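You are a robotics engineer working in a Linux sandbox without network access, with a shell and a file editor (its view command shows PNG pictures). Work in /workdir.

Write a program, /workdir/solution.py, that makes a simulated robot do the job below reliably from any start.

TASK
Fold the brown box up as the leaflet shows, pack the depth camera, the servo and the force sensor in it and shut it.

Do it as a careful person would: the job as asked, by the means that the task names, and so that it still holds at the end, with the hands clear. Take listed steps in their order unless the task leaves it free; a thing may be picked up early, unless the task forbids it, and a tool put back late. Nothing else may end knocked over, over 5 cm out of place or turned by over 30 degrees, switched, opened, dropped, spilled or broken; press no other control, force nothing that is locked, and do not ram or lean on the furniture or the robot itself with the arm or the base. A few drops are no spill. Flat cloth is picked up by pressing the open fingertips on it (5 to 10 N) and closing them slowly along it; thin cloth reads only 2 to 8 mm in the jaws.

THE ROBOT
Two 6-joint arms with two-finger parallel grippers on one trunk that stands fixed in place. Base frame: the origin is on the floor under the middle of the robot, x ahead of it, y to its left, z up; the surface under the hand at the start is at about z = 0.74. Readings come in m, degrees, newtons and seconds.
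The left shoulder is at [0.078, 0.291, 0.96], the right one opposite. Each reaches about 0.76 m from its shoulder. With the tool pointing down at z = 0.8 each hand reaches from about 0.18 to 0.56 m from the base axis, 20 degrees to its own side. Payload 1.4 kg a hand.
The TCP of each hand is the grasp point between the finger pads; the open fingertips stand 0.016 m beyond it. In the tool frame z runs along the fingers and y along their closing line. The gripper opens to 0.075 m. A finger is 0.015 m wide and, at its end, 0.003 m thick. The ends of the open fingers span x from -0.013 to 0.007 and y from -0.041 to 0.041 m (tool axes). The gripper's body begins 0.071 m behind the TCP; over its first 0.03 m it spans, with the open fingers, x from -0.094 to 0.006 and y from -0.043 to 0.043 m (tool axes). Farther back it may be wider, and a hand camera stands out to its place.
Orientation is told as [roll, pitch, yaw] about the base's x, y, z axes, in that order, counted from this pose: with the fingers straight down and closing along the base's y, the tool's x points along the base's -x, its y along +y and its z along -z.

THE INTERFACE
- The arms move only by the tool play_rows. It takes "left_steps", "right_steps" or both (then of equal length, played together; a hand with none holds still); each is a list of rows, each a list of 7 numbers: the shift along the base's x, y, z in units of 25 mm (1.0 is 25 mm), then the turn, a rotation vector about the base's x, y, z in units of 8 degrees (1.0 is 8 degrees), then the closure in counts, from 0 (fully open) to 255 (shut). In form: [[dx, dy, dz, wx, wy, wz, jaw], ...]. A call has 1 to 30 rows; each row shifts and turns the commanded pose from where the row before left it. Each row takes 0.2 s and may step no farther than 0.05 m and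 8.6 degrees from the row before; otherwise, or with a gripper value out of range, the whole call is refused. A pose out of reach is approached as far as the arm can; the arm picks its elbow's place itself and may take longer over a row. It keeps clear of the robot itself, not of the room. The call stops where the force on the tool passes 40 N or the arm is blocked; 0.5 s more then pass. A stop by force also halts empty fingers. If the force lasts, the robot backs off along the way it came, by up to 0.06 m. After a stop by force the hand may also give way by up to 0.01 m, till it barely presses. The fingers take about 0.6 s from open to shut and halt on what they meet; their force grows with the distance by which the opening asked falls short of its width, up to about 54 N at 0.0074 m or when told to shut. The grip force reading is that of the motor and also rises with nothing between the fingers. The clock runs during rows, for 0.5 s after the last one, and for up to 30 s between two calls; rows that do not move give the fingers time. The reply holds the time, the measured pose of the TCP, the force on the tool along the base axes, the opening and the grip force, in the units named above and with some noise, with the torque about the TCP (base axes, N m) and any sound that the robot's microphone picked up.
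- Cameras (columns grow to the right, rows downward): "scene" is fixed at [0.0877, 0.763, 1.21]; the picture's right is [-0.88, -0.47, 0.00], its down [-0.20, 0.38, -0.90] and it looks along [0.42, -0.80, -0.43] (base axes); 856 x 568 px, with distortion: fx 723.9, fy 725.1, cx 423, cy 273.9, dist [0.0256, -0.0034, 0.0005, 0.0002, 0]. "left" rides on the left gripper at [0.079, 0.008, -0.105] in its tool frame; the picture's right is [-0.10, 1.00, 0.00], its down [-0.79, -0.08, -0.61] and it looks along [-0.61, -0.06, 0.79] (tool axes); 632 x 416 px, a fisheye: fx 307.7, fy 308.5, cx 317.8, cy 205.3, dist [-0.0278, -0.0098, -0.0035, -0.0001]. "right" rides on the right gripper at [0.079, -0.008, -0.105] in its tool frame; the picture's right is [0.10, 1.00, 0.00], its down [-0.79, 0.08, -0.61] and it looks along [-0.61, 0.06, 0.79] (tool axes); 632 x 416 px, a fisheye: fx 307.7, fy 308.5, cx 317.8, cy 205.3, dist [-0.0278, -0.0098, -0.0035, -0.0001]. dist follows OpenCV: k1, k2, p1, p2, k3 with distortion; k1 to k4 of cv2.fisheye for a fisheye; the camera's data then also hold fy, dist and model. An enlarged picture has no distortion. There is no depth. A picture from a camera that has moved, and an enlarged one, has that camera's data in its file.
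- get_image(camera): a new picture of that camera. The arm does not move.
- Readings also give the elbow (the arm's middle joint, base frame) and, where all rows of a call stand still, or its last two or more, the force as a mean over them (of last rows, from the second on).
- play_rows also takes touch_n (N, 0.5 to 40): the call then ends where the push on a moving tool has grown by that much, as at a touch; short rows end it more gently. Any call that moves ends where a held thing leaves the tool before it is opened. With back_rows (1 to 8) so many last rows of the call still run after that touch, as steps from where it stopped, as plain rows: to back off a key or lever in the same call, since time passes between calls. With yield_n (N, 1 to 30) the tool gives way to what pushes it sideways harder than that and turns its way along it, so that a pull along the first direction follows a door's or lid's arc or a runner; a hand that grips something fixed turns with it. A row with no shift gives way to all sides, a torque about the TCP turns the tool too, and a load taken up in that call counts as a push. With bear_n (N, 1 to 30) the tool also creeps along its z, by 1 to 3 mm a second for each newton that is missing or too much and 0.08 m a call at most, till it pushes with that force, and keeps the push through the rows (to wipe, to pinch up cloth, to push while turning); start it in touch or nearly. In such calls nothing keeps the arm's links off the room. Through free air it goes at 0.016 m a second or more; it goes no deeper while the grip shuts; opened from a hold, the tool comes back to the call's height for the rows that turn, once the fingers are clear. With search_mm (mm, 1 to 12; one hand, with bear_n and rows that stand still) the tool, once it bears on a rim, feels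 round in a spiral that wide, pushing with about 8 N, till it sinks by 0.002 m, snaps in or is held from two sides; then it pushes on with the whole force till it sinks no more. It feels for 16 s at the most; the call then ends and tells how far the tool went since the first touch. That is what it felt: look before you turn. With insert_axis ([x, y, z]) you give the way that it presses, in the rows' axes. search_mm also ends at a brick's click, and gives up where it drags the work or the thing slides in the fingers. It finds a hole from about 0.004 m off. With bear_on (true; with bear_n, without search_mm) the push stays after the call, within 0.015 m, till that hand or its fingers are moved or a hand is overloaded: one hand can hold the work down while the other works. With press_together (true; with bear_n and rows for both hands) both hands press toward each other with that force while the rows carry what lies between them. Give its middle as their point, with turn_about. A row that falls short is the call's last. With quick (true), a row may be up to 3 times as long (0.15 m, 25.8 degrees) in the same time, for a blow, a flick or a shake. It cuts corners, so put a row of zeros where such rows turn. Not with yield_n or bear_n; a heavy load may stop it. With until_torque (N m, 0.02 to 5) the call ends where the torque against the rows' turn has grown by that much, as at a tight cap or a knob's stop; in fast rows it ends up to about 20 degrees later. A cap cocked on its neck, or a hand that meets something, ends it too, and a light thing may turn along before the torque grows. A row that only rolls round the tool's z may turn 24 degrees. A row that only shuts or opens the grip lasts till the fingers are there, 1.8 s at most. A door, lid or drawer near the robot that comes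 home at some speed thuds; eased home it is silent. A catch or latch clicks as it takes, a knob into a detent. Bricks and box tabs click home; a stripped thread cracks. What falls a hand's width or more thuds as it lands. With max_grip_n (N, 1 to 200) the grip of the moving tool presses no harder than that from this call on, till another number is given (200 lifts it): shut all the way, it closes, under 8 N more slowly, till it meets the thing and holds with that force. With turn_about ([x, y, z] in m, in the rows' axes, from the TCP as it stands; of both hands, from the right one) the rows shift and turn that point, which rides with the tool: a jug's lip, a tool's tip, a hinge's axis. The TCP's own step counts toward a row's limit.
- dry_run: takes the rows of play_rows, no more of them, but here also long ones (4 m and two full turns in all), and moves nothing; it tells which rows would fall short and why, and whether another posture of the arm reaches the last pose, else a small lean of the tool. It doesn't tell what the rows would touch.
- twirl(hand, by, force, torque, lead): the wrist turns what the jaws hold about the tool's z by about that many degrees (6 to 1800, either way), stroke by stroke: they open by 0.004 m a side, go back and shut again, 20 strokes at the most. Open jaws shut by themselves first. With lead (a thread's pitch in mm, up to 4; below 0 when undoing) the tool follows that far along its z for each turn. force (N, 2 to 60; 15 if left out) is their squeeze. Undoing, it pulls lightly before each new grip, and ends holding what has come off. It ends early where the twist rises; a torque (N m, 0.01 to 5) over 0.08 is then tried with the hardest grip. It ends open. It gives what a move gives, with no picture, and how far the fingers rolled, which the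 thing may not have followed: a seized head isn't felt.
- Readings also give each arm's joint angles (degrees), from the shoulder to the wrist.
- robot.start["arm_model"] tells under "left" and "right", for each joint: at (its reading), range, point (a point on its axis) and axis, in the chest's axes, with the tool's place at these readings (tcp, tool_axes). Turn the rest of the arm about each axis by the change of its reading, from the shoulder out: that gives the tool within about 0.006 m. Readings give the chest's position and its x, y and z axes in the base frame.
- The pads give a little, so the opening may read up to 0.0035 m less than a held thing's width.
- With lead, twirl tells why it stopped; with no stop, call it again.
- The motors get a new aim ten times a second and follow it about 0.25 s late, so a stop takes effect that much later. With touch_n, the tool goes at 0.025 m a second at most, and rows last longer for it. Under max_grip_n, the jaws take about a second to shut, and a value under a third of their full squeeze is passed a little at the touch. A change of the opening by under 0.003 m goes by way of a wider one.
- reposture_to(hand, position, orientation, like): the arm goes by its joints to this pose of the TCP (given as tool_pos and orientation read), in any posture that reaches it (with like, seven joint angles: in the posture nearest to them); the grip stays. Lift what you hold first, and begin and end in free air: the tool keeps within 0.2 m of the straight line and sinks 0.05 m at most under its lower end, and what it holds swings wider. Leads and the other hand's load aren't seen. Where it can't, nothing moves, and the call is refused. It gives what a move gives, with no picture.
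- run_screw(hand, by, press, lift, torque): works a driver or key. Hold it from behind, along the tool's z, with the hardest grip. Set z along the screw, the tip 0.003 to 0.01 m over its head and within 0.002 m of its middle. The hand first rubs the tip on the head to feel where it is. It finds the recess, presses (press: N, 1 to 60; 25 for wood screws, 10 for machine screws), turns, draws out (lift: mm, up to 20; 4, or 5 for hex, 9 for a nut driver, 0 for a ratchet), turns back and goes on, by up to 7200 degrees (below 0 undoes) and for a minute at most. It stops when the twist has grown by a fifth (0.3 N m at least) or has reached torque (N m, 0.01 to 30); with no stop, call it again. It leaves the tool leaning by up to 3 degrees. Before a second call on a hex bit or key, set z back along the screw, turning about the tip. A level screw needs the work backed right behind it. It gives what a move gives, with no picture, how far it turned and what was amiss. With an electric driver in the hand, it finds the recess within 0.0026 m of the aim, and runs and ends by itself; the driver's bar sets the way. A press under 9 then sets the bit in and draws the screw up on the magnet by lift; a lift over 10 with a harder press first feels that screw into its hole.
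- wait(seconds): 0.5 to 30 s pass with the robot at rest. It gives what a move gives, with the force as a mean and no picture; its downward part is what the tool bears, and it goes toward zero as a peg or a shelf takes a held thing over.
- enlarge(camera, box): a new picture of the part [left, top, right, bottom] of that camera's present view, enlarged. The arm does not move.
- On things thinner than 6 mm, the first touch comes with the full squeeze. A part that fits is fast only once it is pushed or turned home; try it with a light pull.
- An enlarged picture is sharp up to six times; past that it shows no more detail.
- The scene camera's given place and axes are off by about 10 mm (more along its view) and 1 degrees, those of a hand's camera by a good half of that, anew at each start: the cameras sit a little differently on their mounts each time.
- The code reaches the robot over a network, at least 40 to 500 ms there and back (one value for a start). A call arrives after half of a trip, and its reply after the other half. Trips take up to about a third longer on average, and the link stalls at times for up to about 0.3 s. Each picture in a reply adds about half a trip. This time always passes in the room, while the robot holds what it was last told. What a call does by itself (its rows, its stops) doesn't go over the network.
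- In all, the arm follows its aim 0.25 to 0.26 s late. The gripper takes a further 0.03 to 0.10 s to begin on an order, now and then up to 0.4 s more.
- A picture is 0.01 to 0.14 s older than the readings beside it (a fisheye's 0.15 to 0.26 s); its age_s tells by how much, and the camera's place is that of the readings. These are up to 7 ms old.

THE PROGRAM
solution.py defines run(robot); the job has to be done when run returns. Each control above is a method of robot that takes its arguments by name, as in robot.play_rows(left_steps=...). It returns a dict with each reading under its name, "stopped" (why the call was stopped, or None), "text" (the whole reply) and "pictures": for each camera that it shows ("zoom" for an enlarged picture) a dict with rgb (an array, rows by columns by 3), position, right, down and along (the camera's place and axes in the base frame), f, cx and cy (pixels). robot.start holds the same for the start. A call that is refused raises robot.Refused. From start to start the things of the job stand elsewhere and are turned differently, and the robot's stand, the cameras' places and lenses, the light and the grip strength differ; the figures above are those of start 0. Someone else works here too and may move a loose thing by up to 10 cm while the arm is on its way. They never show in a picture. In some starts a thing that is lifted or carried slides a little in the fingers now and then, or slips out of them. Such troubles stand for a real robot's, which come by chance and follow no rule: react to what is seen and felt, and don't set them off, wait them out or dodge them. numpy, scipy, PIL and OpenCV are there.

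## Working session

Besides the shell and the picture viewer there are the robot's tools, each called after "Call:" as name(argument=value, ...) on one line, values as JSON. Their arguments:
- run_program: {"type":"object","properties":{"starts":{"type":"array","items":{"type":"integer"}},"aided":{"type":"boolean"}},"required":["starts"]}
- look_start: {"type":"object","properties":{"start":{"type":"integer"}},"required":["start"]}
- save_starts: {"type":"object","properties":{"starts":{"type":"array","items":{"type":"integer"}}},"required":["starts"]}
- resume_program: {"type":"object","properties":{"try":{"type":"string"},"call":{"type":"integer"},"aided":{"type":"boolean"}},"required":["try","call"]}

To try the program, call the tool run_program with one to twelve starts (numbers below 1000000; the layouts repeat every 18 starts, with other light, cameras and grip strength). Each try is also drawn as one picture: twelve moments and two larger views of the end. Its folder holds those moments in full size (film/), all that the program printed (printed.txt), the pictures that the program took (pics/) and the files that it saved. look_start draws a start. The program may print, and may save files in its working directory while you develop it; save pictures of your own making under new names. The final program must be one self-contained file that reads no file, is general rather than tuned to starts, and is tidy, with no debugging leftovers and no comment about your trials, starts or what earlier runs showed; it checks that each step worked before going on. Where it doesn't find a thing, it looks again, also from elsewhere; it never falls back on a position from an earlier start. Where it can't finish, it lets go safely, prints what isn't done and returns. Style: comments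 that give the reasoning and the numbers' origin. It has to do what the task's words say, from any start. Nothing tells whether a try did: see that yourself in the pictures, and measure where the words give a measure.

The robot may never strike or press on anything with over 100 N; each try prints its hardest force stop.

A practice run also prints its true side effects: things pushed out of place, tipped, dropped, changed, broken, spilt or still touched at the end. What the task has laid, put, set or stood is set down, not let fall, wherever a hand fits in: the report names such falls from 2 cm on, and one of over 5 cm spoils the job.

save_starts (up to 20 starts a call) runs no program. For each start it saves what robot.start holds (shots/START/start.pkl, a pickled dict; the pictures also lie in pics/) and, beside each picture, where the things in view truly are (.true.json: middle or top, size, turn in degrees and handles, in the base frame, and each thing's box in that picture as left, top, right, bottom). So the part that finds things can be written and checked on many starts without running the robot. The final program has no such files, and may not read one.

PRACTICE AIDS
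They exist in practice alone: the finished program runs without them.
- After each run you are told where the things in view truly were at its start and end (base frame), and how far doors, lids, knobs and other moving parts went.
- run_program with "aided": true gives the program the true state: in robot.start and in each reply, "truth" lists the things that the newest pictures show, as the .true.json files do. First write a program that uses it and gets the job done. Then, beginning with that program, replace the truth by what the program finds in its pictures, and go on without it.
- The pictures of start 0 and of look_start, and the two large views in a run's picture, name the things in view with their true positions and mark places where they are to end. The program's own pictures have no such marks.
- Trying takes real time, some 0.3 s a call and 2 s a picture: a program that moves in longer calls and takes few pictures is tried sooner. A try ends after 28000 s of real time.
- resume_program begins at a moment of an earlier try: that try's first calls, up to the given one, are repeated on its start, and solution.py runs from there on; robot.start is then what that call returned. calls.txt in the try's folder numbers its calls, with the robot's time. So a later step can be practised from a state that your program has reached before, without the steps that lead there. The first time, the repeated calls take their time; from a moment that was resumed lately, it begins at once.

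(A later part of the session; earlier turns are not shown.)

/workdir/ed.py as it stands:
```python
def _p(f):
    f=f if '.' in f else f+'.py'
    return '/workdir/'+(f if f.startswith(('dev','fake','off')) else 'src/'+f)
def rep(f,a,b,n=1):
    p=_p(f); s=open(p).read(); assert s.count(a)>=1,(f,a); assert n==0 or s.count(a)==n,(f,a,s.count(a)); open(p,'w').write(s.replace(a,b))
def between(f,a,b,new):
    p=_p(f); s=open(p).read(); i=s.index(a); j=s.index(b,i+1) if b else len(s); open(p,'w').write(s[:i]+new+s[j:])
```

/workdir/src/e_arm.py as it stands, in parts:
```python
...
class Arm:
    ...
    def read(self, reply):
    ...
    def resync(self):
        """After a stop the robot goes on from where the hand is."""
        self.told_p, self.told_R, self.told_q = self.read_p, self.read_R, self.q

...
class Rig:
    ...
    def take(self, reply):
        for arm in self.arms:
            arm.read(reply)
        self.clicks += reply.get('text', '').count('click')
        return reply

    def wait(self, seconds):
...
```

```bash
cd /workdir; awk '$1>=270 && $1<=330' runs/073_start124/log.txt | grep -v "tour\|thing" | cut -c1-190; grep -H -B2 -A2 "limit at" runs/073_start1{10,13,16,17,19}/log.txt | grep -v resync | cut -c15-190
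```

```text
 270    . travel l [122 -49 32] [3 -2 -2] g 54.7 0 
 271   look 35 L 117/147 [406 67 -179] [8 -6 -1] 
 273    . settle l [116 -44 33] [-1 0 1] g 54.7 0 
 275    . settle l [115 -45 32] [-2 1 1] g 54.7 0 
 277    . bear l [116 -48 2] [-1 0 4] g 54.7 0 
 278    . bear l [116 -48 1] [-5 1 12] g 54.6 0 
 279    . bear l [117 -47 1] [-2 0 22] g 54.6 0 
 282    . bite l [115 -46 0] [0 -0 20] g 44.1 2 
 283    . bite l [115 -46 0] [1 -0 20] g 42.5 10 
 285    . bite l [114 -47 3] [-4 -0 25] g 39.2 17 s+=33
 286    . bite l [112 -47 4] [-5 1 23] g 39 18 s+=39
 288    . bite l [111 -47 6] [-3 -3 22] g 38.8 18 s+=44
 290    . bite l [110 -47 8] [-4 -1 20] g 38.3 18 s+=49
 291    . bite l [109 -47 9] [-7 1 19] g 38 18 s+=54
 293    . bite l [108 -47 11] [-6 -1 20] g 37.3 18 s+=59
 294    . bite l [106 -47 13] [-6 -1 20] g 36.3 16 s+=65
 296    . bite l [105 -47 15] [3 -5 19] g 33.7 17 s+=72
 301    . bite l [103 -47 19] [2 -3 24] g 25.4 24 s+=80
 304 TEXT stopped (left hand): the force on the tool passed its limit at 40 N (the readings are from after the stop); the commanded pose is now the measured one [stopped (left hand): the for
 309    . leave l [158 -61 103] [2 -3 -0] g 74.6 0 s+=62
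 309   use look_across left [60 0] [0.9 32.7 62.2] 0s
 310    . travel l [240 -75 128] [2 -2 -1] g 74.6 0 
 311   resync left travel [-22 12.8 25.2] 8
 312 TEXT None [left hand out of reach, approached as far as the arm can: row 2 (row 2: the arm would meet the robot's body; short by 0.008 m and 2.0 degrees)]
 312   resync left play [-8.7 2.7 8.9] 3.2
 312    . travel l [228 -64 112] [0 1 2] g 74.6 0 
 313   resync left travel [1.2 -0.7 -0.5] 0.4
 314 TEXT None [left hand out of reach, approached as far as the arm can: row 1 (row 1: the arm would meet the robot's body; short by 0.012 m and 3.0 degrees)]
 314   resync left play [-7.5 2 8.4] 2.8
 314    . travel l [226 -63 112] [-0 1 1] g 74.6 0 
 315   resync left travel [-0.1 0 -0.1] 0
 315 TROUBLE bite Trouble('the left arm was held up on its way') [look_across travel]
 315 RECOVER
 319    . travel l [140 -356 219] [1 1 -2] g 74.6 0 
110/log.txt- 396    . bite l [-114 -47 -3] [-1 -0 19] g 47.8 2 
110/log.txt- 399    . bite l [-114 -48 -3] [-5 1 19] g 45.5 9 
110/log.txt: 400 TEXT stopped in row 2 (left hand): the force on the tool passed its limit at 40 N (the readings are from after the stop); the commanded pose is now the measure
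110/log.txt- 400    . bite l [-115 -47 0] [-2 2 4] g 42.2 7 

113/log.txt- 561    . bite l [-95 -47 -1] [-2 4 27] g 37.2 20 s-=61
113/log.txt- 563    . bite l [-95 -46 0] [-10 8 37] g 36.8 19 s-=67
113/log.txt: 564 TEXT stopped in row 3 (left hand): the force on the tool passed its limit at 45 N (the readings are from after the stop); the commanded pose is now the measure
113/log.txt- 564    . bite l [-107 -43 13] [-2 0 8] g 33.8 13 s-=73

116/log.txt- 123    . drag l [24 -173 -0] [5 -5 19] g 0 46 r [73 164 -6] [10 -2 16] g 0 46 
116/log.txt- 124    . drag l [26 -180 -0] [5 -6 19] g 0 45 r [96 153 -5] [11 0 17] g 0 46 
116/log.txt: 125 TEXT stopped in row 3 (right hand): the force on the tool passed its limit at 40 N (the readings are from after the stop); the commanded pose is now the measur

116/log.txt- 154    . drag l [21 -168 -1] [3 -5 20] g 0 46 r [63 177 -4] [13 -0 23] g 0 0 
116/log.txt- 155    . drag l [20 -172 -0] [2 -9 17] g 0 46 r [78 172 -4] [12 -0 22] g 0 0 
116/log.txt: 156 TEXT stopped in row 3 (right hand): the force on the tool passed its limit at 40 N (the readings are from after the stop); the commanded pose is now the measur

116/log.txt- 181    . drag l [12 -149 1] [4 6 17] g 0 46 r [30 192 -3] [11 -1 22] g 0 0 
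116/log.txt- 183    . drag l [8 -147 2] [-2 4 11] g 0 46 r [42 193 -4] [10 -3 23] g 0 0 
116/log.txt: 184 TEXT stopped in row 1 (right hand): the force on the tool passed its limit at 40 N (the readings are from after the stop); the commanded pose is now the measur

117/log.txt- 218    . bite l [106 -44 12] [-7 1 18] g 39.2 18 s+=50
117/log.txt- 223    . bite l [107 -44 16] [-3 -1 22] g 32.2 26 s+=55
117/log.txt: 229 TEXT stopped in row 5 (left hand): the force on the tool passed its limit at 40 N (the readings are from after the stop); the commanded pose is now the measure
117/log.txt- 229    . leave l [105 -46 18] [-2 2 2] g 41.9 0 s+=33

117/log.txt- 556    . bite l [-115 -49 -3] [-0 -1 20] g 47.9 1 
117/log.txt- 558    . bite l [-116 -49 -3] [-4 0 20] g 46.1 13 
117/log.txt: 558 TEXT stopped in row 2 (left hand): the force on the tool passed its limit at 40 N (the readings are from after the stop); the commanded pose is now the measure
117/log.txt- 558    . bite l [-116 -48 0] [4 -1 4] g 42.1 6 

119/log.txt-1453    . bite l [97 207 4] [-4 3 27] g 33 32 w+=41
119/log.txt-1455    . bite l [96 209 4] [-9 3 30] g 33 32 w+=48
119/log.txt:1456 TEXT stopped in row 4 (left hand): the force on the tool passed its limit at 40 N (the readings are from after the stop); the commanded pose is now the measure
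119/log.txt-1456    . bite l [102 210 16] [-5 1 11] g 29 10 w+=57
```

```bash
cd /workdir; python3 - <<'E'
from ed import *
rep('e_arm',"""            arm.read(reply)
        self.clicks""","""            arm.read(reply)
            if f'({arm.name} hand)' in (reply.get('stopped') or ''):      # a hand at rest can be stopped too
                arm.resync()
        self.clicks""")
E
for s in 108 114 121; do awk '/STAGE contents/{f=1} /STAGE lid/{f=0} f' runs/073_start$s/log.txt | grep -v "settle\|travel\|look" | cut -c1-110 | awk '/PACK/{n[$3]++; k=$3 n[$3]} {b[k]=b[k] "\n" $0} END{for(x in n) if(n[x]>1) print b[x 1]}'; done; sed -n 1,94p src/a_geom.py; sed -n '1,/^class Shape/p' src/b_box.py
```

```text
1953 PACK depth camera
1953   use carry right [0 15 f] [2.2 16.7 18.6] 0s
1965   thing 128 depth camera 0.87 [516 -332 36] [7 -1 2]
1976    . carry r [-96 406 8] [-4 1 2] g 52.7 0 
1979    . carry r [-99 405 8] [-2 0 2] g 25.4 26 
1983 TEXT stopped in row 16 (right hand): the held thing left the tool; the commanded pose is now the measured
1983   resync right play [146.4 -188.2 0.2] 84.1
1983    . carry r [-141 219 31] [8 2 -1] g 0 11 
1984    . carry r [-145 219 31] [2 0 -1] g 11 0 
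1986    . carry r [-144 219 121] [8 2 0] g 74.8 0 
1988   thing 129 depth camera 0.45 [546 -204 64] [11 10 -4]

1717 PACK depth camera
1717   use carry right [165 15 f] [9.1 10.5 17.7] 0s
1727   thing 146 depth camera 0.93 [268 -378 156] [-5 0 1]
1737    . carry r [159 448 7] [-1 1 1] g 52.5 0 
1739    . carry r [158 447 8] [1 -0 1] g 25.3 31 
1749    . carry r [0 37 32] [-7 -6 -0] g 25.3 30 
1755    . carry r [-0 36 11] [-0 -0 2] g 25.3 30 
1756    . carry r [-1 35 9] [-4 -4 2] g 36.2 0 
1758    . carry r [-3 36 100] [-1 -0 -2] g 75 0 
1759   thing 148 depth camera 0.95 [422 38 168] [1 -1 1]

1962 PACK depth camera
1962   use carry right [-15 -15 f] [18.2 6 5.8] 1s
1972   thing 160 depth camera 0.95 [248 -422 12] [-7 -4 -2]
1985    . carry r [167 492 8] [-1 0 1] g 52.6 0 
1987    . carry r [167 492 7] [-1 1 2] g 25.5 27 
1998    . carry r [3 37 28] [-1 1 1] g 25.5 26 
2003    . carry r [-0 36 10] [-1 -2 4] g 25.5 27 
2004    . carry r [-1 35 10] [-1 -0 2] g 36.6 0 
2006    . carry r [-1 31 94] [2 0 -2] g 74.9 0 
2007   thing 162 depth camera 0.89 [412 35 168] [0 -8 1]
from contextlib import suppress

import cv2
import numpy as np
from scipy.spatial.transform import Rotation

TABLE = 0.74                      # height of the table top, as the task gives it
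MM = 0.001
X, Y, Z = np.eye(3)
DOWN = np.diag([-1.0, 1.0, -1.0])  # the tool's axes at orientation [0, 0, 0]
TIP = 0.016                       # the fingertips stand this far beyond the TCP
OPEN = 75.0                       # widest opening, mm


def rot(vec):
    """Rotation matrix of a rotation vector in radians."""
    return cv2.Rodrigues(np.asarray(vec, float))[0]


def turn(axis, degrees):
    return rot(np.asarray(axis, float) * np.radians(degrees))


def rotvec(matrix):
    return Rotation.from_matrix(matrix).as_rotvec()


def norm(vec):
    return np.linalg.norm(vec, axis=-1)


def unit(vec):
    vec = np.asarray(vec, float)
    return vec / (norm(vec)[..., None] + 1e-12)


def dot(a, b):
    return (a * b).sum(-1)


def cross(a, b):
    """np.cross without its overhead, which would dominate the kinematics."""
    a, b = np.asarray(a), np.asarray(b)
    return a[..., [1, 2, 0]] * b[..., [2, 0, 1]] - a[..., [2, 0, 1]] * b[..., [1, 2, 0]]


def spins(axes, points):
    """Twists (6 x n: velocity of the origin, then spin) of turns about axes through points."""
    return np.hstack([cross(points, axes), axes]).T


def shifts(ways):
    """Twists (6 x n) of shifts along ways."""
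    return np.hstack([ways, np.zeros_like(ways)]).T


def inside(polygon, points):
    """Which 2-D points lie in the polygon (even-odd rule)."""
    a, b = polygon, np.roll(polygon, -1, 0)
    x, y = points[..., 0, None], points[..., 1, None]
    at = a[:, 0] + (y - a[:, 1]) * (b[:, 0] - a[:, 0]) / (b[:, 1] - a[:, 1] + 1e-15)
    return (((a[:, 1] > y) != (b[:, 1] > y)) & (x < at)).sum(-1) % 2 == 1


def sample(image, pixels):
    """Bilinear values of an image at pixels (..., 2)."""
    if len(pixels) == 0:
        return np.zeros(pixels.shape[:-1] + image.shape[2:])
    flat = np.float32(pixels).reshape(len(pixels), -1, 2)
    out = cv2.remap(image, flat, None, cv2.INTER_LINEAR, borderMode=cv2.BORDER_CONSTANT)
    return out.reshape(pixels.shape[:-1] + image.shape[2:])


class Lens:
    """Maps between a camera's own axes and its pixels."""

    def __init__(self, picture):
        self.f = np.array([picture['f'], picture.get('fy', picture['f'])])
        self.c = np.array([picture['cx'], picture['cy']])
        self.fisheye = picture.get('model') == 'fisheye'
        dist = list(picture.get('dist', [0] * 5))
        # The tangential terms of the scene camera are below a tenth of a pixel.
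        self.k = dist[:4] if self.fisheye else [dist[0], dist[1], dist[4], 0]

    def stretch(self, r):
        k, s = self.k, r * r
        return 1 + s * (k[0] + s * (k[1] + s * (k[2] + s * k[3])))

    def pixels(self, points):
        side = norm(points[..., :2]) + 1e-12
        angle = np.minimum(np.arctan2(side, points[..., 2]), 1.4 if self.fisheye else 1.0)
        r = angle if self.fisheye else np.tan(angle)
        return self.c + self.f * points[..., :2] * (r * self.stretch(r) / side)[..., None]



# ---------------------------------------------------------------- the blank
# Measured in mm on pictures of the flat blank. u runs across the box, v from its front
# wall to its lid, and the origin is on the table under the middle of the base.
CARD = 3.0


def mirrored(half):
    return half + [(-u, v) for u, v in reversed(half)]


def blank_panels():
    """name: (parent, a point of the crease, the way out from the crease, outline)."""
    panels = {
        'base': (None, (0, 0), (0, 1), mirrored([(91.6, -69.1), (91.6, 69.1)])),
        'front': ('base', (0, -69.1), (0, -1), mirrored([(92.6, -114.1), (92.6, -69.1)])),
        'top': ('front', (0, -114.1), (0, -1), mirrored([(88.6, -120.8), (88.6, -114.1)])),
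        'inner': ('top', (0, -120.8), (0, -1), mirrored(
            [(33, -163.6), (34.5, -166.7), (65.5, -166.7), (67, -163.6), (85.5, -163.6), (88.6, -120.8)])),
        'back': ('base', (0, 69.1), (0, 1), mirrored([(91.3, 69.1), (91.3, 114.1)])),
        'lid': ('back', (0, 114.1), (0, 1), mirrored([(87.0, 114.1), (87.0, 242.1)])),
        'flap': ('lid', (0, 242.1), (0, 1), mirrored([(82, 242.1), (70.5, 278.8)])),
    }
    paired = {
        'side': ('base', (91.6, 0), (1, 0), [(91.6, -66.5), (136.6, -66.5), (136.6, 66.5), (91.6, 66.5)]),
        'front ear': ('side', (114.5, -65.7), (0, -1),
                      [(94.5, -124.3), (124.4, -124.3), (134.4, -104.4), (134.4, -65.7), (94.5, -65.7)]),
        'back ear': ('side', (114.5, 65.7), (0, 1),
                     [(94.5, 65.7), (134.4, 65.7), (134.4, 98.4), (124.4, 118.3), (94.5, 118.3)]),
        'wing': ('lid', (87.0, 190), (1, 0),
                 [(87.0, 121), (94, 122.5), (101.8, 127.3), (109.4, 135.6), (117, 147.7),
                  (123.8, 161.6), (123.8, 221.3), (87.0, 235.5)]),
    }
    for name, (parent, at, out, outline) in paired.items():
        for s in (1, -1):
            panels[name, s] = ((parent, s) if parent in paired else parent, (s * at[0], at[1]),
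                               (s * out[0], out[1]), [(s * u, v) for u, v in outline[::s]])
    return panels


class Panel:
    """A stiff piece of the blank, in m and in the flat blank's axes."""

    def __init__(self, index, parent, at, out, outline):
        self.index, self.parent = index, parent
        self.at = np.array([*at, CARD / 2]) * MM
        self.out = np.array([*out, 0.0])
        self.axis = cross(self.out, Z)             # folding turns about this axis
        self.outline = np.array(outline) * MM       # anticlockwise
        self.length = ((self.outline - self.at[:2]) @ self.out[:2]).max() / MM
        self.line = [index] + (parent.line if parent else [])


PANELS = {}
for _name, (_parent, *_rest) in blank_panels().items():
    PANELS[_name] = Panel(len(PANELS), PANELS.get(_parent), *_rest)
SLOT = [(32, -64.9), (32, -60), (68.5, -60), (68.5, -64.9)]


def blank_edges(step=4 * MM):
    """Points along all cuts and creases: place, way out of the panel, panel, and whether it is a cut."""
    rows = []
    loops = [(panel, panel.outline) for panel in PANELS.values()]
    loops += [(PANELS['base'], np.array([(s * u, v) for u, v in SLOT[::s]]) * MM) for s in (1, -1)]
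    for panel, loop in loops:
        for a, b in zip(loop, np.roll(loop, -1, 0)):
            count, out = int(norm(b - a) / step), unit([b[1] - a[1], a[0] - b[0]])
            for k in range(count if count > 1 else 0):
                at = a + (b - a) * (k + 0.5) / count
                beside = [other for other in PANELS.values() if inside(other.outline, at + 0.3 * MM * out)]
                if not any(other.parent is panel for other in beside):
                    rows.append([*at, CARD / 2 * MM, *out, 0, panel.index, panel.parent not in beside])
    rows = np.array(rows)
    return rows[:, :3], rows[:, 3:6], rows[:, 6].astype(int), rows[:, 7] > 0


def blank_rims(step=20 * MM):
    """The panels' outlines in pieces short enough to be drawn straight in a fisheye's picture."""
    rows = np.array([[*at, CARD / 2 * MM, panel.index] for panel in PANELS.values()
                     for a, b in zip(panel.outline, np.roll(panel.outline, -1, 0))
                     for at in np.linspace(a, b, int(norm(b - a) / step) + 1, endpoint=False)])
    return rows[:, :3], rows[:, 3].astype(int)


EDGE_AT, EDGE_OUT, EDGE_PANEL, EDGE_CUT = blank_edges()
EDGE_PARENT = np.array([(panel.parent or panel).index for panel in PANELS.values()])[EDGE_PANEL]
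RIM_AT, RIM_PANEL = blank_rims()
GRID = np.mgrid[-140:140:7, -170:280:7, 0:1].reshape(3, -1).T
FACES = {name: GRID[inside(panel.outline, GRID * MM)] for name, panel in PANELS.items()}
HANGS_ON = np.array([[k in panel.line for k in range(1, len(PANELS))] for panel in PANELS.values()])


class Shape:
```

```bash
cd /workdir && cat mk.py && wc src/* dev.py && cat src/h_carry.py
```

```text
# mk.py final | mk.py [LAST] | mk.py LAST RUN_startN CLOCK [RUN_startN CLOCK ...]  (dev build; stops before stage LAST; resumes from the saved state that fits)
import sys,zlib,base64,glob,pickle,os
s=''.join(open(f).read() for f in sorted(glob.glob('src/*.py'))); a=sys.argv[1:]
if a[:1]!=['final']:
    st={}
    for run,t in zip(a[1::2],a[2::2]):
        raw=open(f'runs/{run}/state_{t}.pkl','rb').read(); c=pickle.loads(raw)['clock']; st[c]=base64.b64encode(zlib.compress(raw)).decode()
        print(run,'resume call',[l.split()[0] for l in open(f'runs/{run}/calls.txt') if l[0].isdigit() and float(l.split()[1])<=c+.12][-1])
    s+=open('dev.py').read()+'STATE,LAST=%r,%r\n'%(st,a[0] if a else 'end')
    if os.environ.get('X'): s+=open(os.environ['X']).read()
open('solution.py','w').write(s); compile(s,'s','exec')
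   169    929   6801 src/a_geom.py
   150   1057   7834 src/b_box.py
   309   2167  16860 src/c_track.py
   123    884   6839 src/d_room.py
   214   1287  10205 src/e_arm.py
   136    937   6167 src/f_plan.py
   281   1642  13943 src/g_work.py
   256   1945  15315 src/h_carry.py
   651   4521  35498 src/i_job.py
    91    481   7047 dev.py
  2380  15850 126509 total


# ---------------------------------------------------------------- moving the things and the blank
def laid(points, place):
    """2-D points of the flat blank, or of a thing, when it lies at place (x, y, yaw)."""
    return points[:, :2] @ rot(Z * place[2])[:2, :2].T + place[:2]


class Packer(Worker):
    GRIP = 30          # N: ample for things of 0.1 kg, and gentle on them

    def work_place(self, borne):
        """Where the blank is best worked on: straight across the robot, where both arms reach all its
        creases, as far as the leaflet allows, and so that the table bears those of its points that
        are pressed on (mm toward the robot, and v)."""
        now = self.tracker.x[Tracker.PLACE]
        ideal = np.array([0.41, -0.07 * np.sign(np.cos(now[2])), np.rint(now[2] / np.pi) * np.pi])
        borne = np.array([(0, 170), *borne]) * [self.roles()[0].side, 1] * MM
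        foot = self.leaflet[self.leaflet[:, 2] < TABLE + 0.01, :2]

        def cost(off):
            room = norm(laid(RIM_AT, ideal + off)[:, None] - foot).min(initial=1) / MM
            return (((off / [0.03, 0.06, 0.25]) ** 2).sum() + max(0, 30 - room) / 3
                    + max(0, 12 - self.on_table(laid(borne, ideal + off)).min()) / 3)

        return ideal + min(np.mgrid[-0.05:0.11:17j, -0.14:0.14:15j, -0.8:0.8:21j].reshape(3, -1).T, key=cost)

    def drag_way(self):
        """The blank's places on its way to the work place. It is drawn off the leaflet before it turns."""
        now, part = self.tracker.x[Tracker.PLACE], np.linspace(0, 1, 9)[:, None]
        return now + (self.place - now) * part ** [0.7 if self.place[0] < now[0] else 1.3, 1, 1.2]

    def lies_within(self, slack):
        """Whether the box lies the wanted way up, with its ends within so many mm of where they are to be."""
        ends = np.array([(0, -0.1), (0, 0.2)])
        off = norm(laid(ends, self.place) - laid(ends, self.tracker.x[Tracker.PLACE])).max() / MM
        return off < slack and self.tracker.tipped == self.on_lid

    def drag(self):
        """Slides the box to its work place under the fingertips of both hands, which grip the card
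        better than the card grips the table. The farther apart they stand, the better they turn it."""
        press, box, ways, places = 15, self.box, {}, self.drag_way()
        turns = np.degrees(places[:, 2] - places[4, 2])
        ahead = (-35, -15, 0) if self.angle('front') > 5 else (-100,) if self.bent('inner') > 3 else (-145, -95)

        def path(v):
            return np.array([[*laid(np.array([(0, v * MM)]), place)[0], box.origin[2] + CARD * MM] for place in places])

        for arm, spots in zip(self.roles(), (ahead, (225, 195, 160))):
            def plan(_, v, yaw, lean):
                return [tip_aim(at, turn(Z, by) @ leaning(arm, path(v)[4], yaw, lean), 0) for at, by in zip(path(v), turns)]

            options = [(4 * rank + 0.1 * abs(lean - 15) + 0.02 * abs(yaw), arm, (v, yaw, lean))
                       for rank, v in enumerate(spots) if self.on_table(path(v)).min() > 12
                       for yaw in (0, 45, -45, 90, -90) for lean in (0, 15, 25, 35)]
            ways[arm] = self.choose(plan, options).aims(box)
        self.park(self.roles()[0])
        for arm in self.roles()[::-1]:
            self.travel(arm, ways[arm][0].moved(Z * 0.05))
        self.look(arm)
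        if norm(self.box.origin - box.origin) > 0.015:
            return
        for arm, aims in ways.items():
            arm.pressing = True
            self.bear(arm, aims[0].pushing(-press * Z))
        # The hands are soft sideways: each is told a pull, which grows as long as it lags.
        pulls, starts = {arm: 0.45 * press for arm in ways}, {arm: arm.tip() for arm in ways}
        for k in np.minimum(range(1, len(places) + 2), len(places) - 1):
            ahead = {arm: unit(aims[k].at - aims[k - 1].at) for arm, aims in ways.items()}
            if not self.play({arm: self.way(arm, [arm.bearing(aims[k].pushing(pulls[arm] * ahead[arm] - press * Z))])
                              for arm, aims in ways.items()}, step=8):
                break
            for arm, aims in ways.items():
                lag = (aims[k].at - aims[0].at - arm.tip() + starts[arm]) @ ahead[arm] / MM + 4
                pulls[arm] = np.clip(pulls[arm] + 0.15 * lag, 0, 0.85 * press)
                arm.keep_up(press)
        self.play({arm: [(arm.q, 0)] + self.way(arm, [Aim(*arm.pose(), 0).moved(Z * 0.06)]) for arm in ways}, step=15)
        for arm in ways:
            arm.pressing = False
            self.look(arm)

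    def rock(self):
        """Takes the box by a side wall to its work place, and rocks it onto its lid or its base, as wanted."""
        arm = self.roles()[0]

        def plan(box, side, pitch):
            held = []
            for part, place in zip(np.linspace(0, 1, 9), self.drag_way()):
                state = box.state.copy()
                state[[0, 1, 5]], state[2] = place, state[2] + 4 * MM * (0 < part < 1)
                shape = Shape(state, box.tipped + (self.on_lid - box.tipped) * part)
                held.append(tip_aim(shape.point(('side', side), [116 * side, 5, CARD / 2]), shape.R[0] @ facing(X, -1, 0, pitch), 0))
            take, leave = held[0].slack(30), held[-1].slack(30)
            return [take.moved(-0.06 * take.R[:, 2]), take, *held[1:], leave.moved(-0.06 * leave.R[:, 2])]

        options = [(0.1 * abs(pitch - 30), arm, (side, pitch)) for side in (1, -1) for pitch in (10, 20, 30, 40)]
        _, (_, take, *held, _) = self.alone(plan, options, list(PANELS))
        if not self.move(arm, take, step=10, touch_n=15):
            raise Trouble('the fingers met something on their way to the side wall')
        self.jaws(arm, 0, max_grip_n=40)
        if not CARD - 2 < arm.gap < CARD + 3:
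            raise Trouble('the side wall is not between the fingers')
        self.move(arm, *held, step=5, swing=2.5)
        here = Aim(*arm.pose(), 30)
        self.leave(arm, here.slack(0), here, here.moved(-0.07 * here.R[:, 2]))
        self.tracker.x[Tracker.PLACE], self.tracker.tipped = self.place, self.on_lid
        self.look(arm, [('back', self.angle('back'), 3), ('lid', self.angle('lid'), 2)])

    def roles(self):
        """The arm on the side of the front wall, and the one on the side of the lid."""
        return self.arms if self.box.R[0][1, 1] < 0 else self.arms[::-1]

    def in_the_way(self, name, at):
        """Whether a thing at a point would be swept by the blank, or hinder the fingers round it."""
        room = np.array([norm(laid(EDGE_AT, place) - at[:2]).min() for place in self.drag_way()]) / MM - THINGS[name][0][0]
        return room[-1] < 35 or room[1:].min() < min(15, room[0]) or inside(
            laid(np.array(mirrored([(90, -160), (90, 270)])) * MM, self.place), at[:2])

    def set_aside(self, name):
        """Puts a thing on the nearest free spot that is within easy reach."""
        at = self.things[name]
        others = np.vstack([self.leaflet[:, :2]] + [place[:2] for other, place in self.things.items() if other != name])
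        foot, spots = self.arms[int(at[1] < 0)].chain.point[0][:2], []
        for spot in sorted(np.mgrid[0.28:0.55:0.02, -0.5:0.51:0.02].reshape(2, -1).T, key=lambda spot: norm(spot - at[:2])):
            if (len(spots) < 3 and norm(spot - foot) < 0.44 and self.on_table(spot) > 60
                    and norm(others - spot).min(initial=1) > 0.095
                    and not any(self.in_the_way(name, spot + off) for off in ring(15)[::12])):
                spots.append(spot)
        turns = np.radians([0, 40, -40, 80, -80])
        self.carry(name, [(abs(by), lambda box, spot=spot, by=by: np.r_[spot, box.origin[2], self.things[name][2] + by])
                          for spot in spots for by in turns])

    def pack(self, name):
        """The camera lies along the back wall, the other two side by side before it: that leaves
        room for the fingers round each, and for the wings and the flap along the walls."""
        box = self.box
        if name == 'depth camera':
            u, v = 0, 35
        else:
            across = {other: box.local(np.r_[place[:2], TABLE])[0] for other, place in self.things.items()}
            mate = ({'servo', 'force sensor'} - {name}).pop()
            u, v = np.copysign(39, -across[mate] if self.packed(mate) else across[name] - across.get(mate, 0)), -14
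        turns = np.radians(range(0, 360, {'depth camera': 180, 'servo': 90, 'force sensor': 45}[name]))
        try:
            self.carry(name, [(0, lambda box, by=by: np.r_[box.point('base', [u, v, CARD]), box.state[5] + by]) for by in turns])
        except OutOfReach:
            self.set_aside(name)

    def packed(self, name):
        """Whether a thing was last seen inside the walls, clear of the wings' and the flap's way."""
        return name in self.things and (np.abs(self.box.local(thing_points(name, self.things[name]))[:, :2] - [0, 2]) < [80, 56]).all()

    def see_thing(self, view, name, near):
        """Notes where a view shows a thing, sought within 14 cm of a point."""
        place = Map(self.tracker, [view], near[:2], (0.14, 0.14), 2 * MM).find_thing(name)
        if place is None:
            self.things.pop(name, None)
            raise Trouble(f'the {name} is not where it was expected')
        self.things[name] = place

    def carry(self, name, goals):
        """Picks a thing up and sets it down at one of goals: (cost, function of the box that gives x, y, z, yaw)."""
        (long, wide), rough = THINGS[name][0], self.things[name]

        def plan(box, yaw, pitch, goal, spare):
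            place, to = self.things[name], goal(box)
            own = rough[2] + (place[2] - rough[2] + np.pi / 2) % np.pi - np.pi / 2
            R = facing(rot(Z * own) @ turn(Z, yaw) @ Y, 1, 0, pitch)
            # The fingertips stay above any card. A round thing slips out unless the pads' lowest part meets its middle.
            off = (Z * (5.5 + 5 * sind(abs(pitch))) + unit(R[:, 0] * [1, 1, 0]) * (long == wide) * (1 - 0.27 * pitch)) * MM
            take = tip_aim(np.r_[place[:2], box.origin[2]] + off, R, min(OPEN, 2 * wide + spare))
            leave = tip_aim(to[:3] + rot(Z * (to[3] - own)) @ off, rot(Z * (to[3] - own)) @ R, 2 * wide + 9)
            return [take.slack(OPEN).moved(-R[:, 2] * 0.07), take, leave.moved(Z * 0.055), leave]

        yaws = [(0, yaw) for yaw in range(0, 360, 30)] if long == wide else [
            (0.4 * abs(off), side + off) for side in (0, 180) for off in (0, 15, -15)]
        if name == 'servo':
            yaws += [(cost + 12, yaw + 90) for cost, yaw in yaws]
        arm = self.arms[int(rough[1] < 0)]
        action = self.choose(plan, [(cost + extra + 0.15 * abs(pitch) + (26 - spare) / 2, arm, (yaw, pitch, goal, spare))
                                    for cost, yaw in yaws for pitch in (0, 15, 30, 40, 47, -15, -30)
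                                    for extra, goal in goals for spare in (26, 12)], [name])
        self.park(self.other(arm))
        self.travel(arm, action.aims(self.box)[0])
        view = self.view(arm)
        self.see_thing(view, name, rough)
        if norm(self.things[name][:2] - rough[:2]) > 0.025:
            return
        hover, take, over, leave = action.aims(self.box)
        way = self.carry_way(arm, name, take, leave)
        self.settle(arm, hover, 1.5)
        if not self.move(arm, hover.slack(take.gap), take, step=10, touch_n=15):
            self.move(arm, hover.slack(take.gap))
            raise Trouble(f'the fingers met something on their way to the {name}')
        self.jaws(arm, 0, max_grip_n=self.GRIP)
        # Too wide an opening tells that a wall of the box is caught as well.
        held = 1.2 * wide < arm.gap < min(2 * long + 3, 62) and self.play({arm: way}, step=20) and arm.gap > 1.2 * wide
        if held:
            # The box may have been moved meanwhile; if it can't be seen past the thing, it is taken to be where it was.
            self.tracker.loosen()
            self.tracker.follow(self.view(arm))
            over, leave = action.aims(self.box)[2:]
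            self.settle(arm, leave.slack(0).moved(Z * (arm.pose()[0][2] - leave.p[2])), 1.5)
            self.move(arm, leave.slack(0).moved(-Z * 2 * MM), step=10, touch_n=12)
        elif arm.gap > 1.2 * wide:
            self.move(arm, Aim(*arm.pose(), 0).moved(Z * (take.p[2] - arm.pose()[0][2])), step=10, touch_n=12)
        here = Aim(*arm.pose(), min(OPEN, arm.gap + 11))
        self.jaws(arm, here.gap)
        self.play({arm: [(loose_joints(arm, here.moved(Z * up), arm.q), gap)
                         for up, gap in ((0.025, here.gap), (0.05, here.gap), (0.09, OPEN))]}, step=15)
        view = self.view(arm)
        self.tracker.loosen()
        self.tracker.follow(view)
        self.see_thing(view, name, here.p)

    def carry_way(self, arm, name, take, leave):
        """A way for a held thing that stays as low as it can and over the table, in case it
        slips: straight, or round either end of the raised lid."""
        box, points, balls = self.box, self.obstacles([name]), self.other_balls(arm)
        first = arm.joints(take, home_joints(arm, take))
        reach = np.array(THINGS[name][0]) * MM + 0.012
        own = rot(Z * self.things[name][2])
        whole = np.degrees(rotvec(leave.R @ take.R.T)[2])
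        # Beside the lid the hand is narrowest with its jaws closing across the box.
        narrow = np.degrees(box.state[5] - np.arctan2(take.R[1, 1], take.R[0, 1]))
        narrow = (narrow - whole / 2 + 90) % 180 - 90 + whole / 2
        start, end = box.local(take.at)[1], box.local(leave.at)[1]

        def by_way_of(u):
            corners = [np.r_[box.point('base', [u, v, 0])[:2], narrow] for v in (min(start, 200), end) if u]
            corners = [np.r_[take.at[:2], 0], *corners, np.r_[leave.at[:2], whole]]
            stops = [corners[0]] + [stop for a, b in zip(corners, corners[1:])
                                    for stop in np.linspace(a, b, int(norm((b - a) / [0.02, 0.02, 12])) + 2)[1:]]
            q, lifts, aims, cost = first, [], [], 0
            for x, y, by in stops:
                aims.append(tip_aim(np.array([x, y, take.at[2]]), turn(Z, by) @ take.R, leave.gap))
                under = (np.abs((points - aims[-1].at) @ turn(Z, by) @ own)[:, :2] < reach).all(1)
                lift = points[under, 2].max(initial=TABLE + 4 * MM) - TABLE + 0.018
                for lift in np.arange(lift, lift + 0.2, 0.02):
                    q = loose_joints(arm, aims[-1].moved(Z * lift), q)
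                    if min(self.clearances(arm, q, leave.gap, points, balls)) > 3:
                        break
                lifts.append(lift)
                cost += 0.02 + lift + 0.3 * (self.on_table(np.array([x, y])) < 15)
            way = [(first + arm.lead, 0)]
            for k, aim in enumerate(aims):
                way.append((loose_joints(arm, aim.moved(Z * max(lifts[max(0, k - 2):k + 3])), way[-1][0]), 0))
            return cost, way

        ways = []
        for u in (0, 150, -150):
            with suppress(OutOfReach):
                ways.append(by_way_of(u))
        if not ways:
            raise OutOfReach(f'the {name} cannot be carried there')
        return min(ways, key=lambda rated: rated[0])[1]
```

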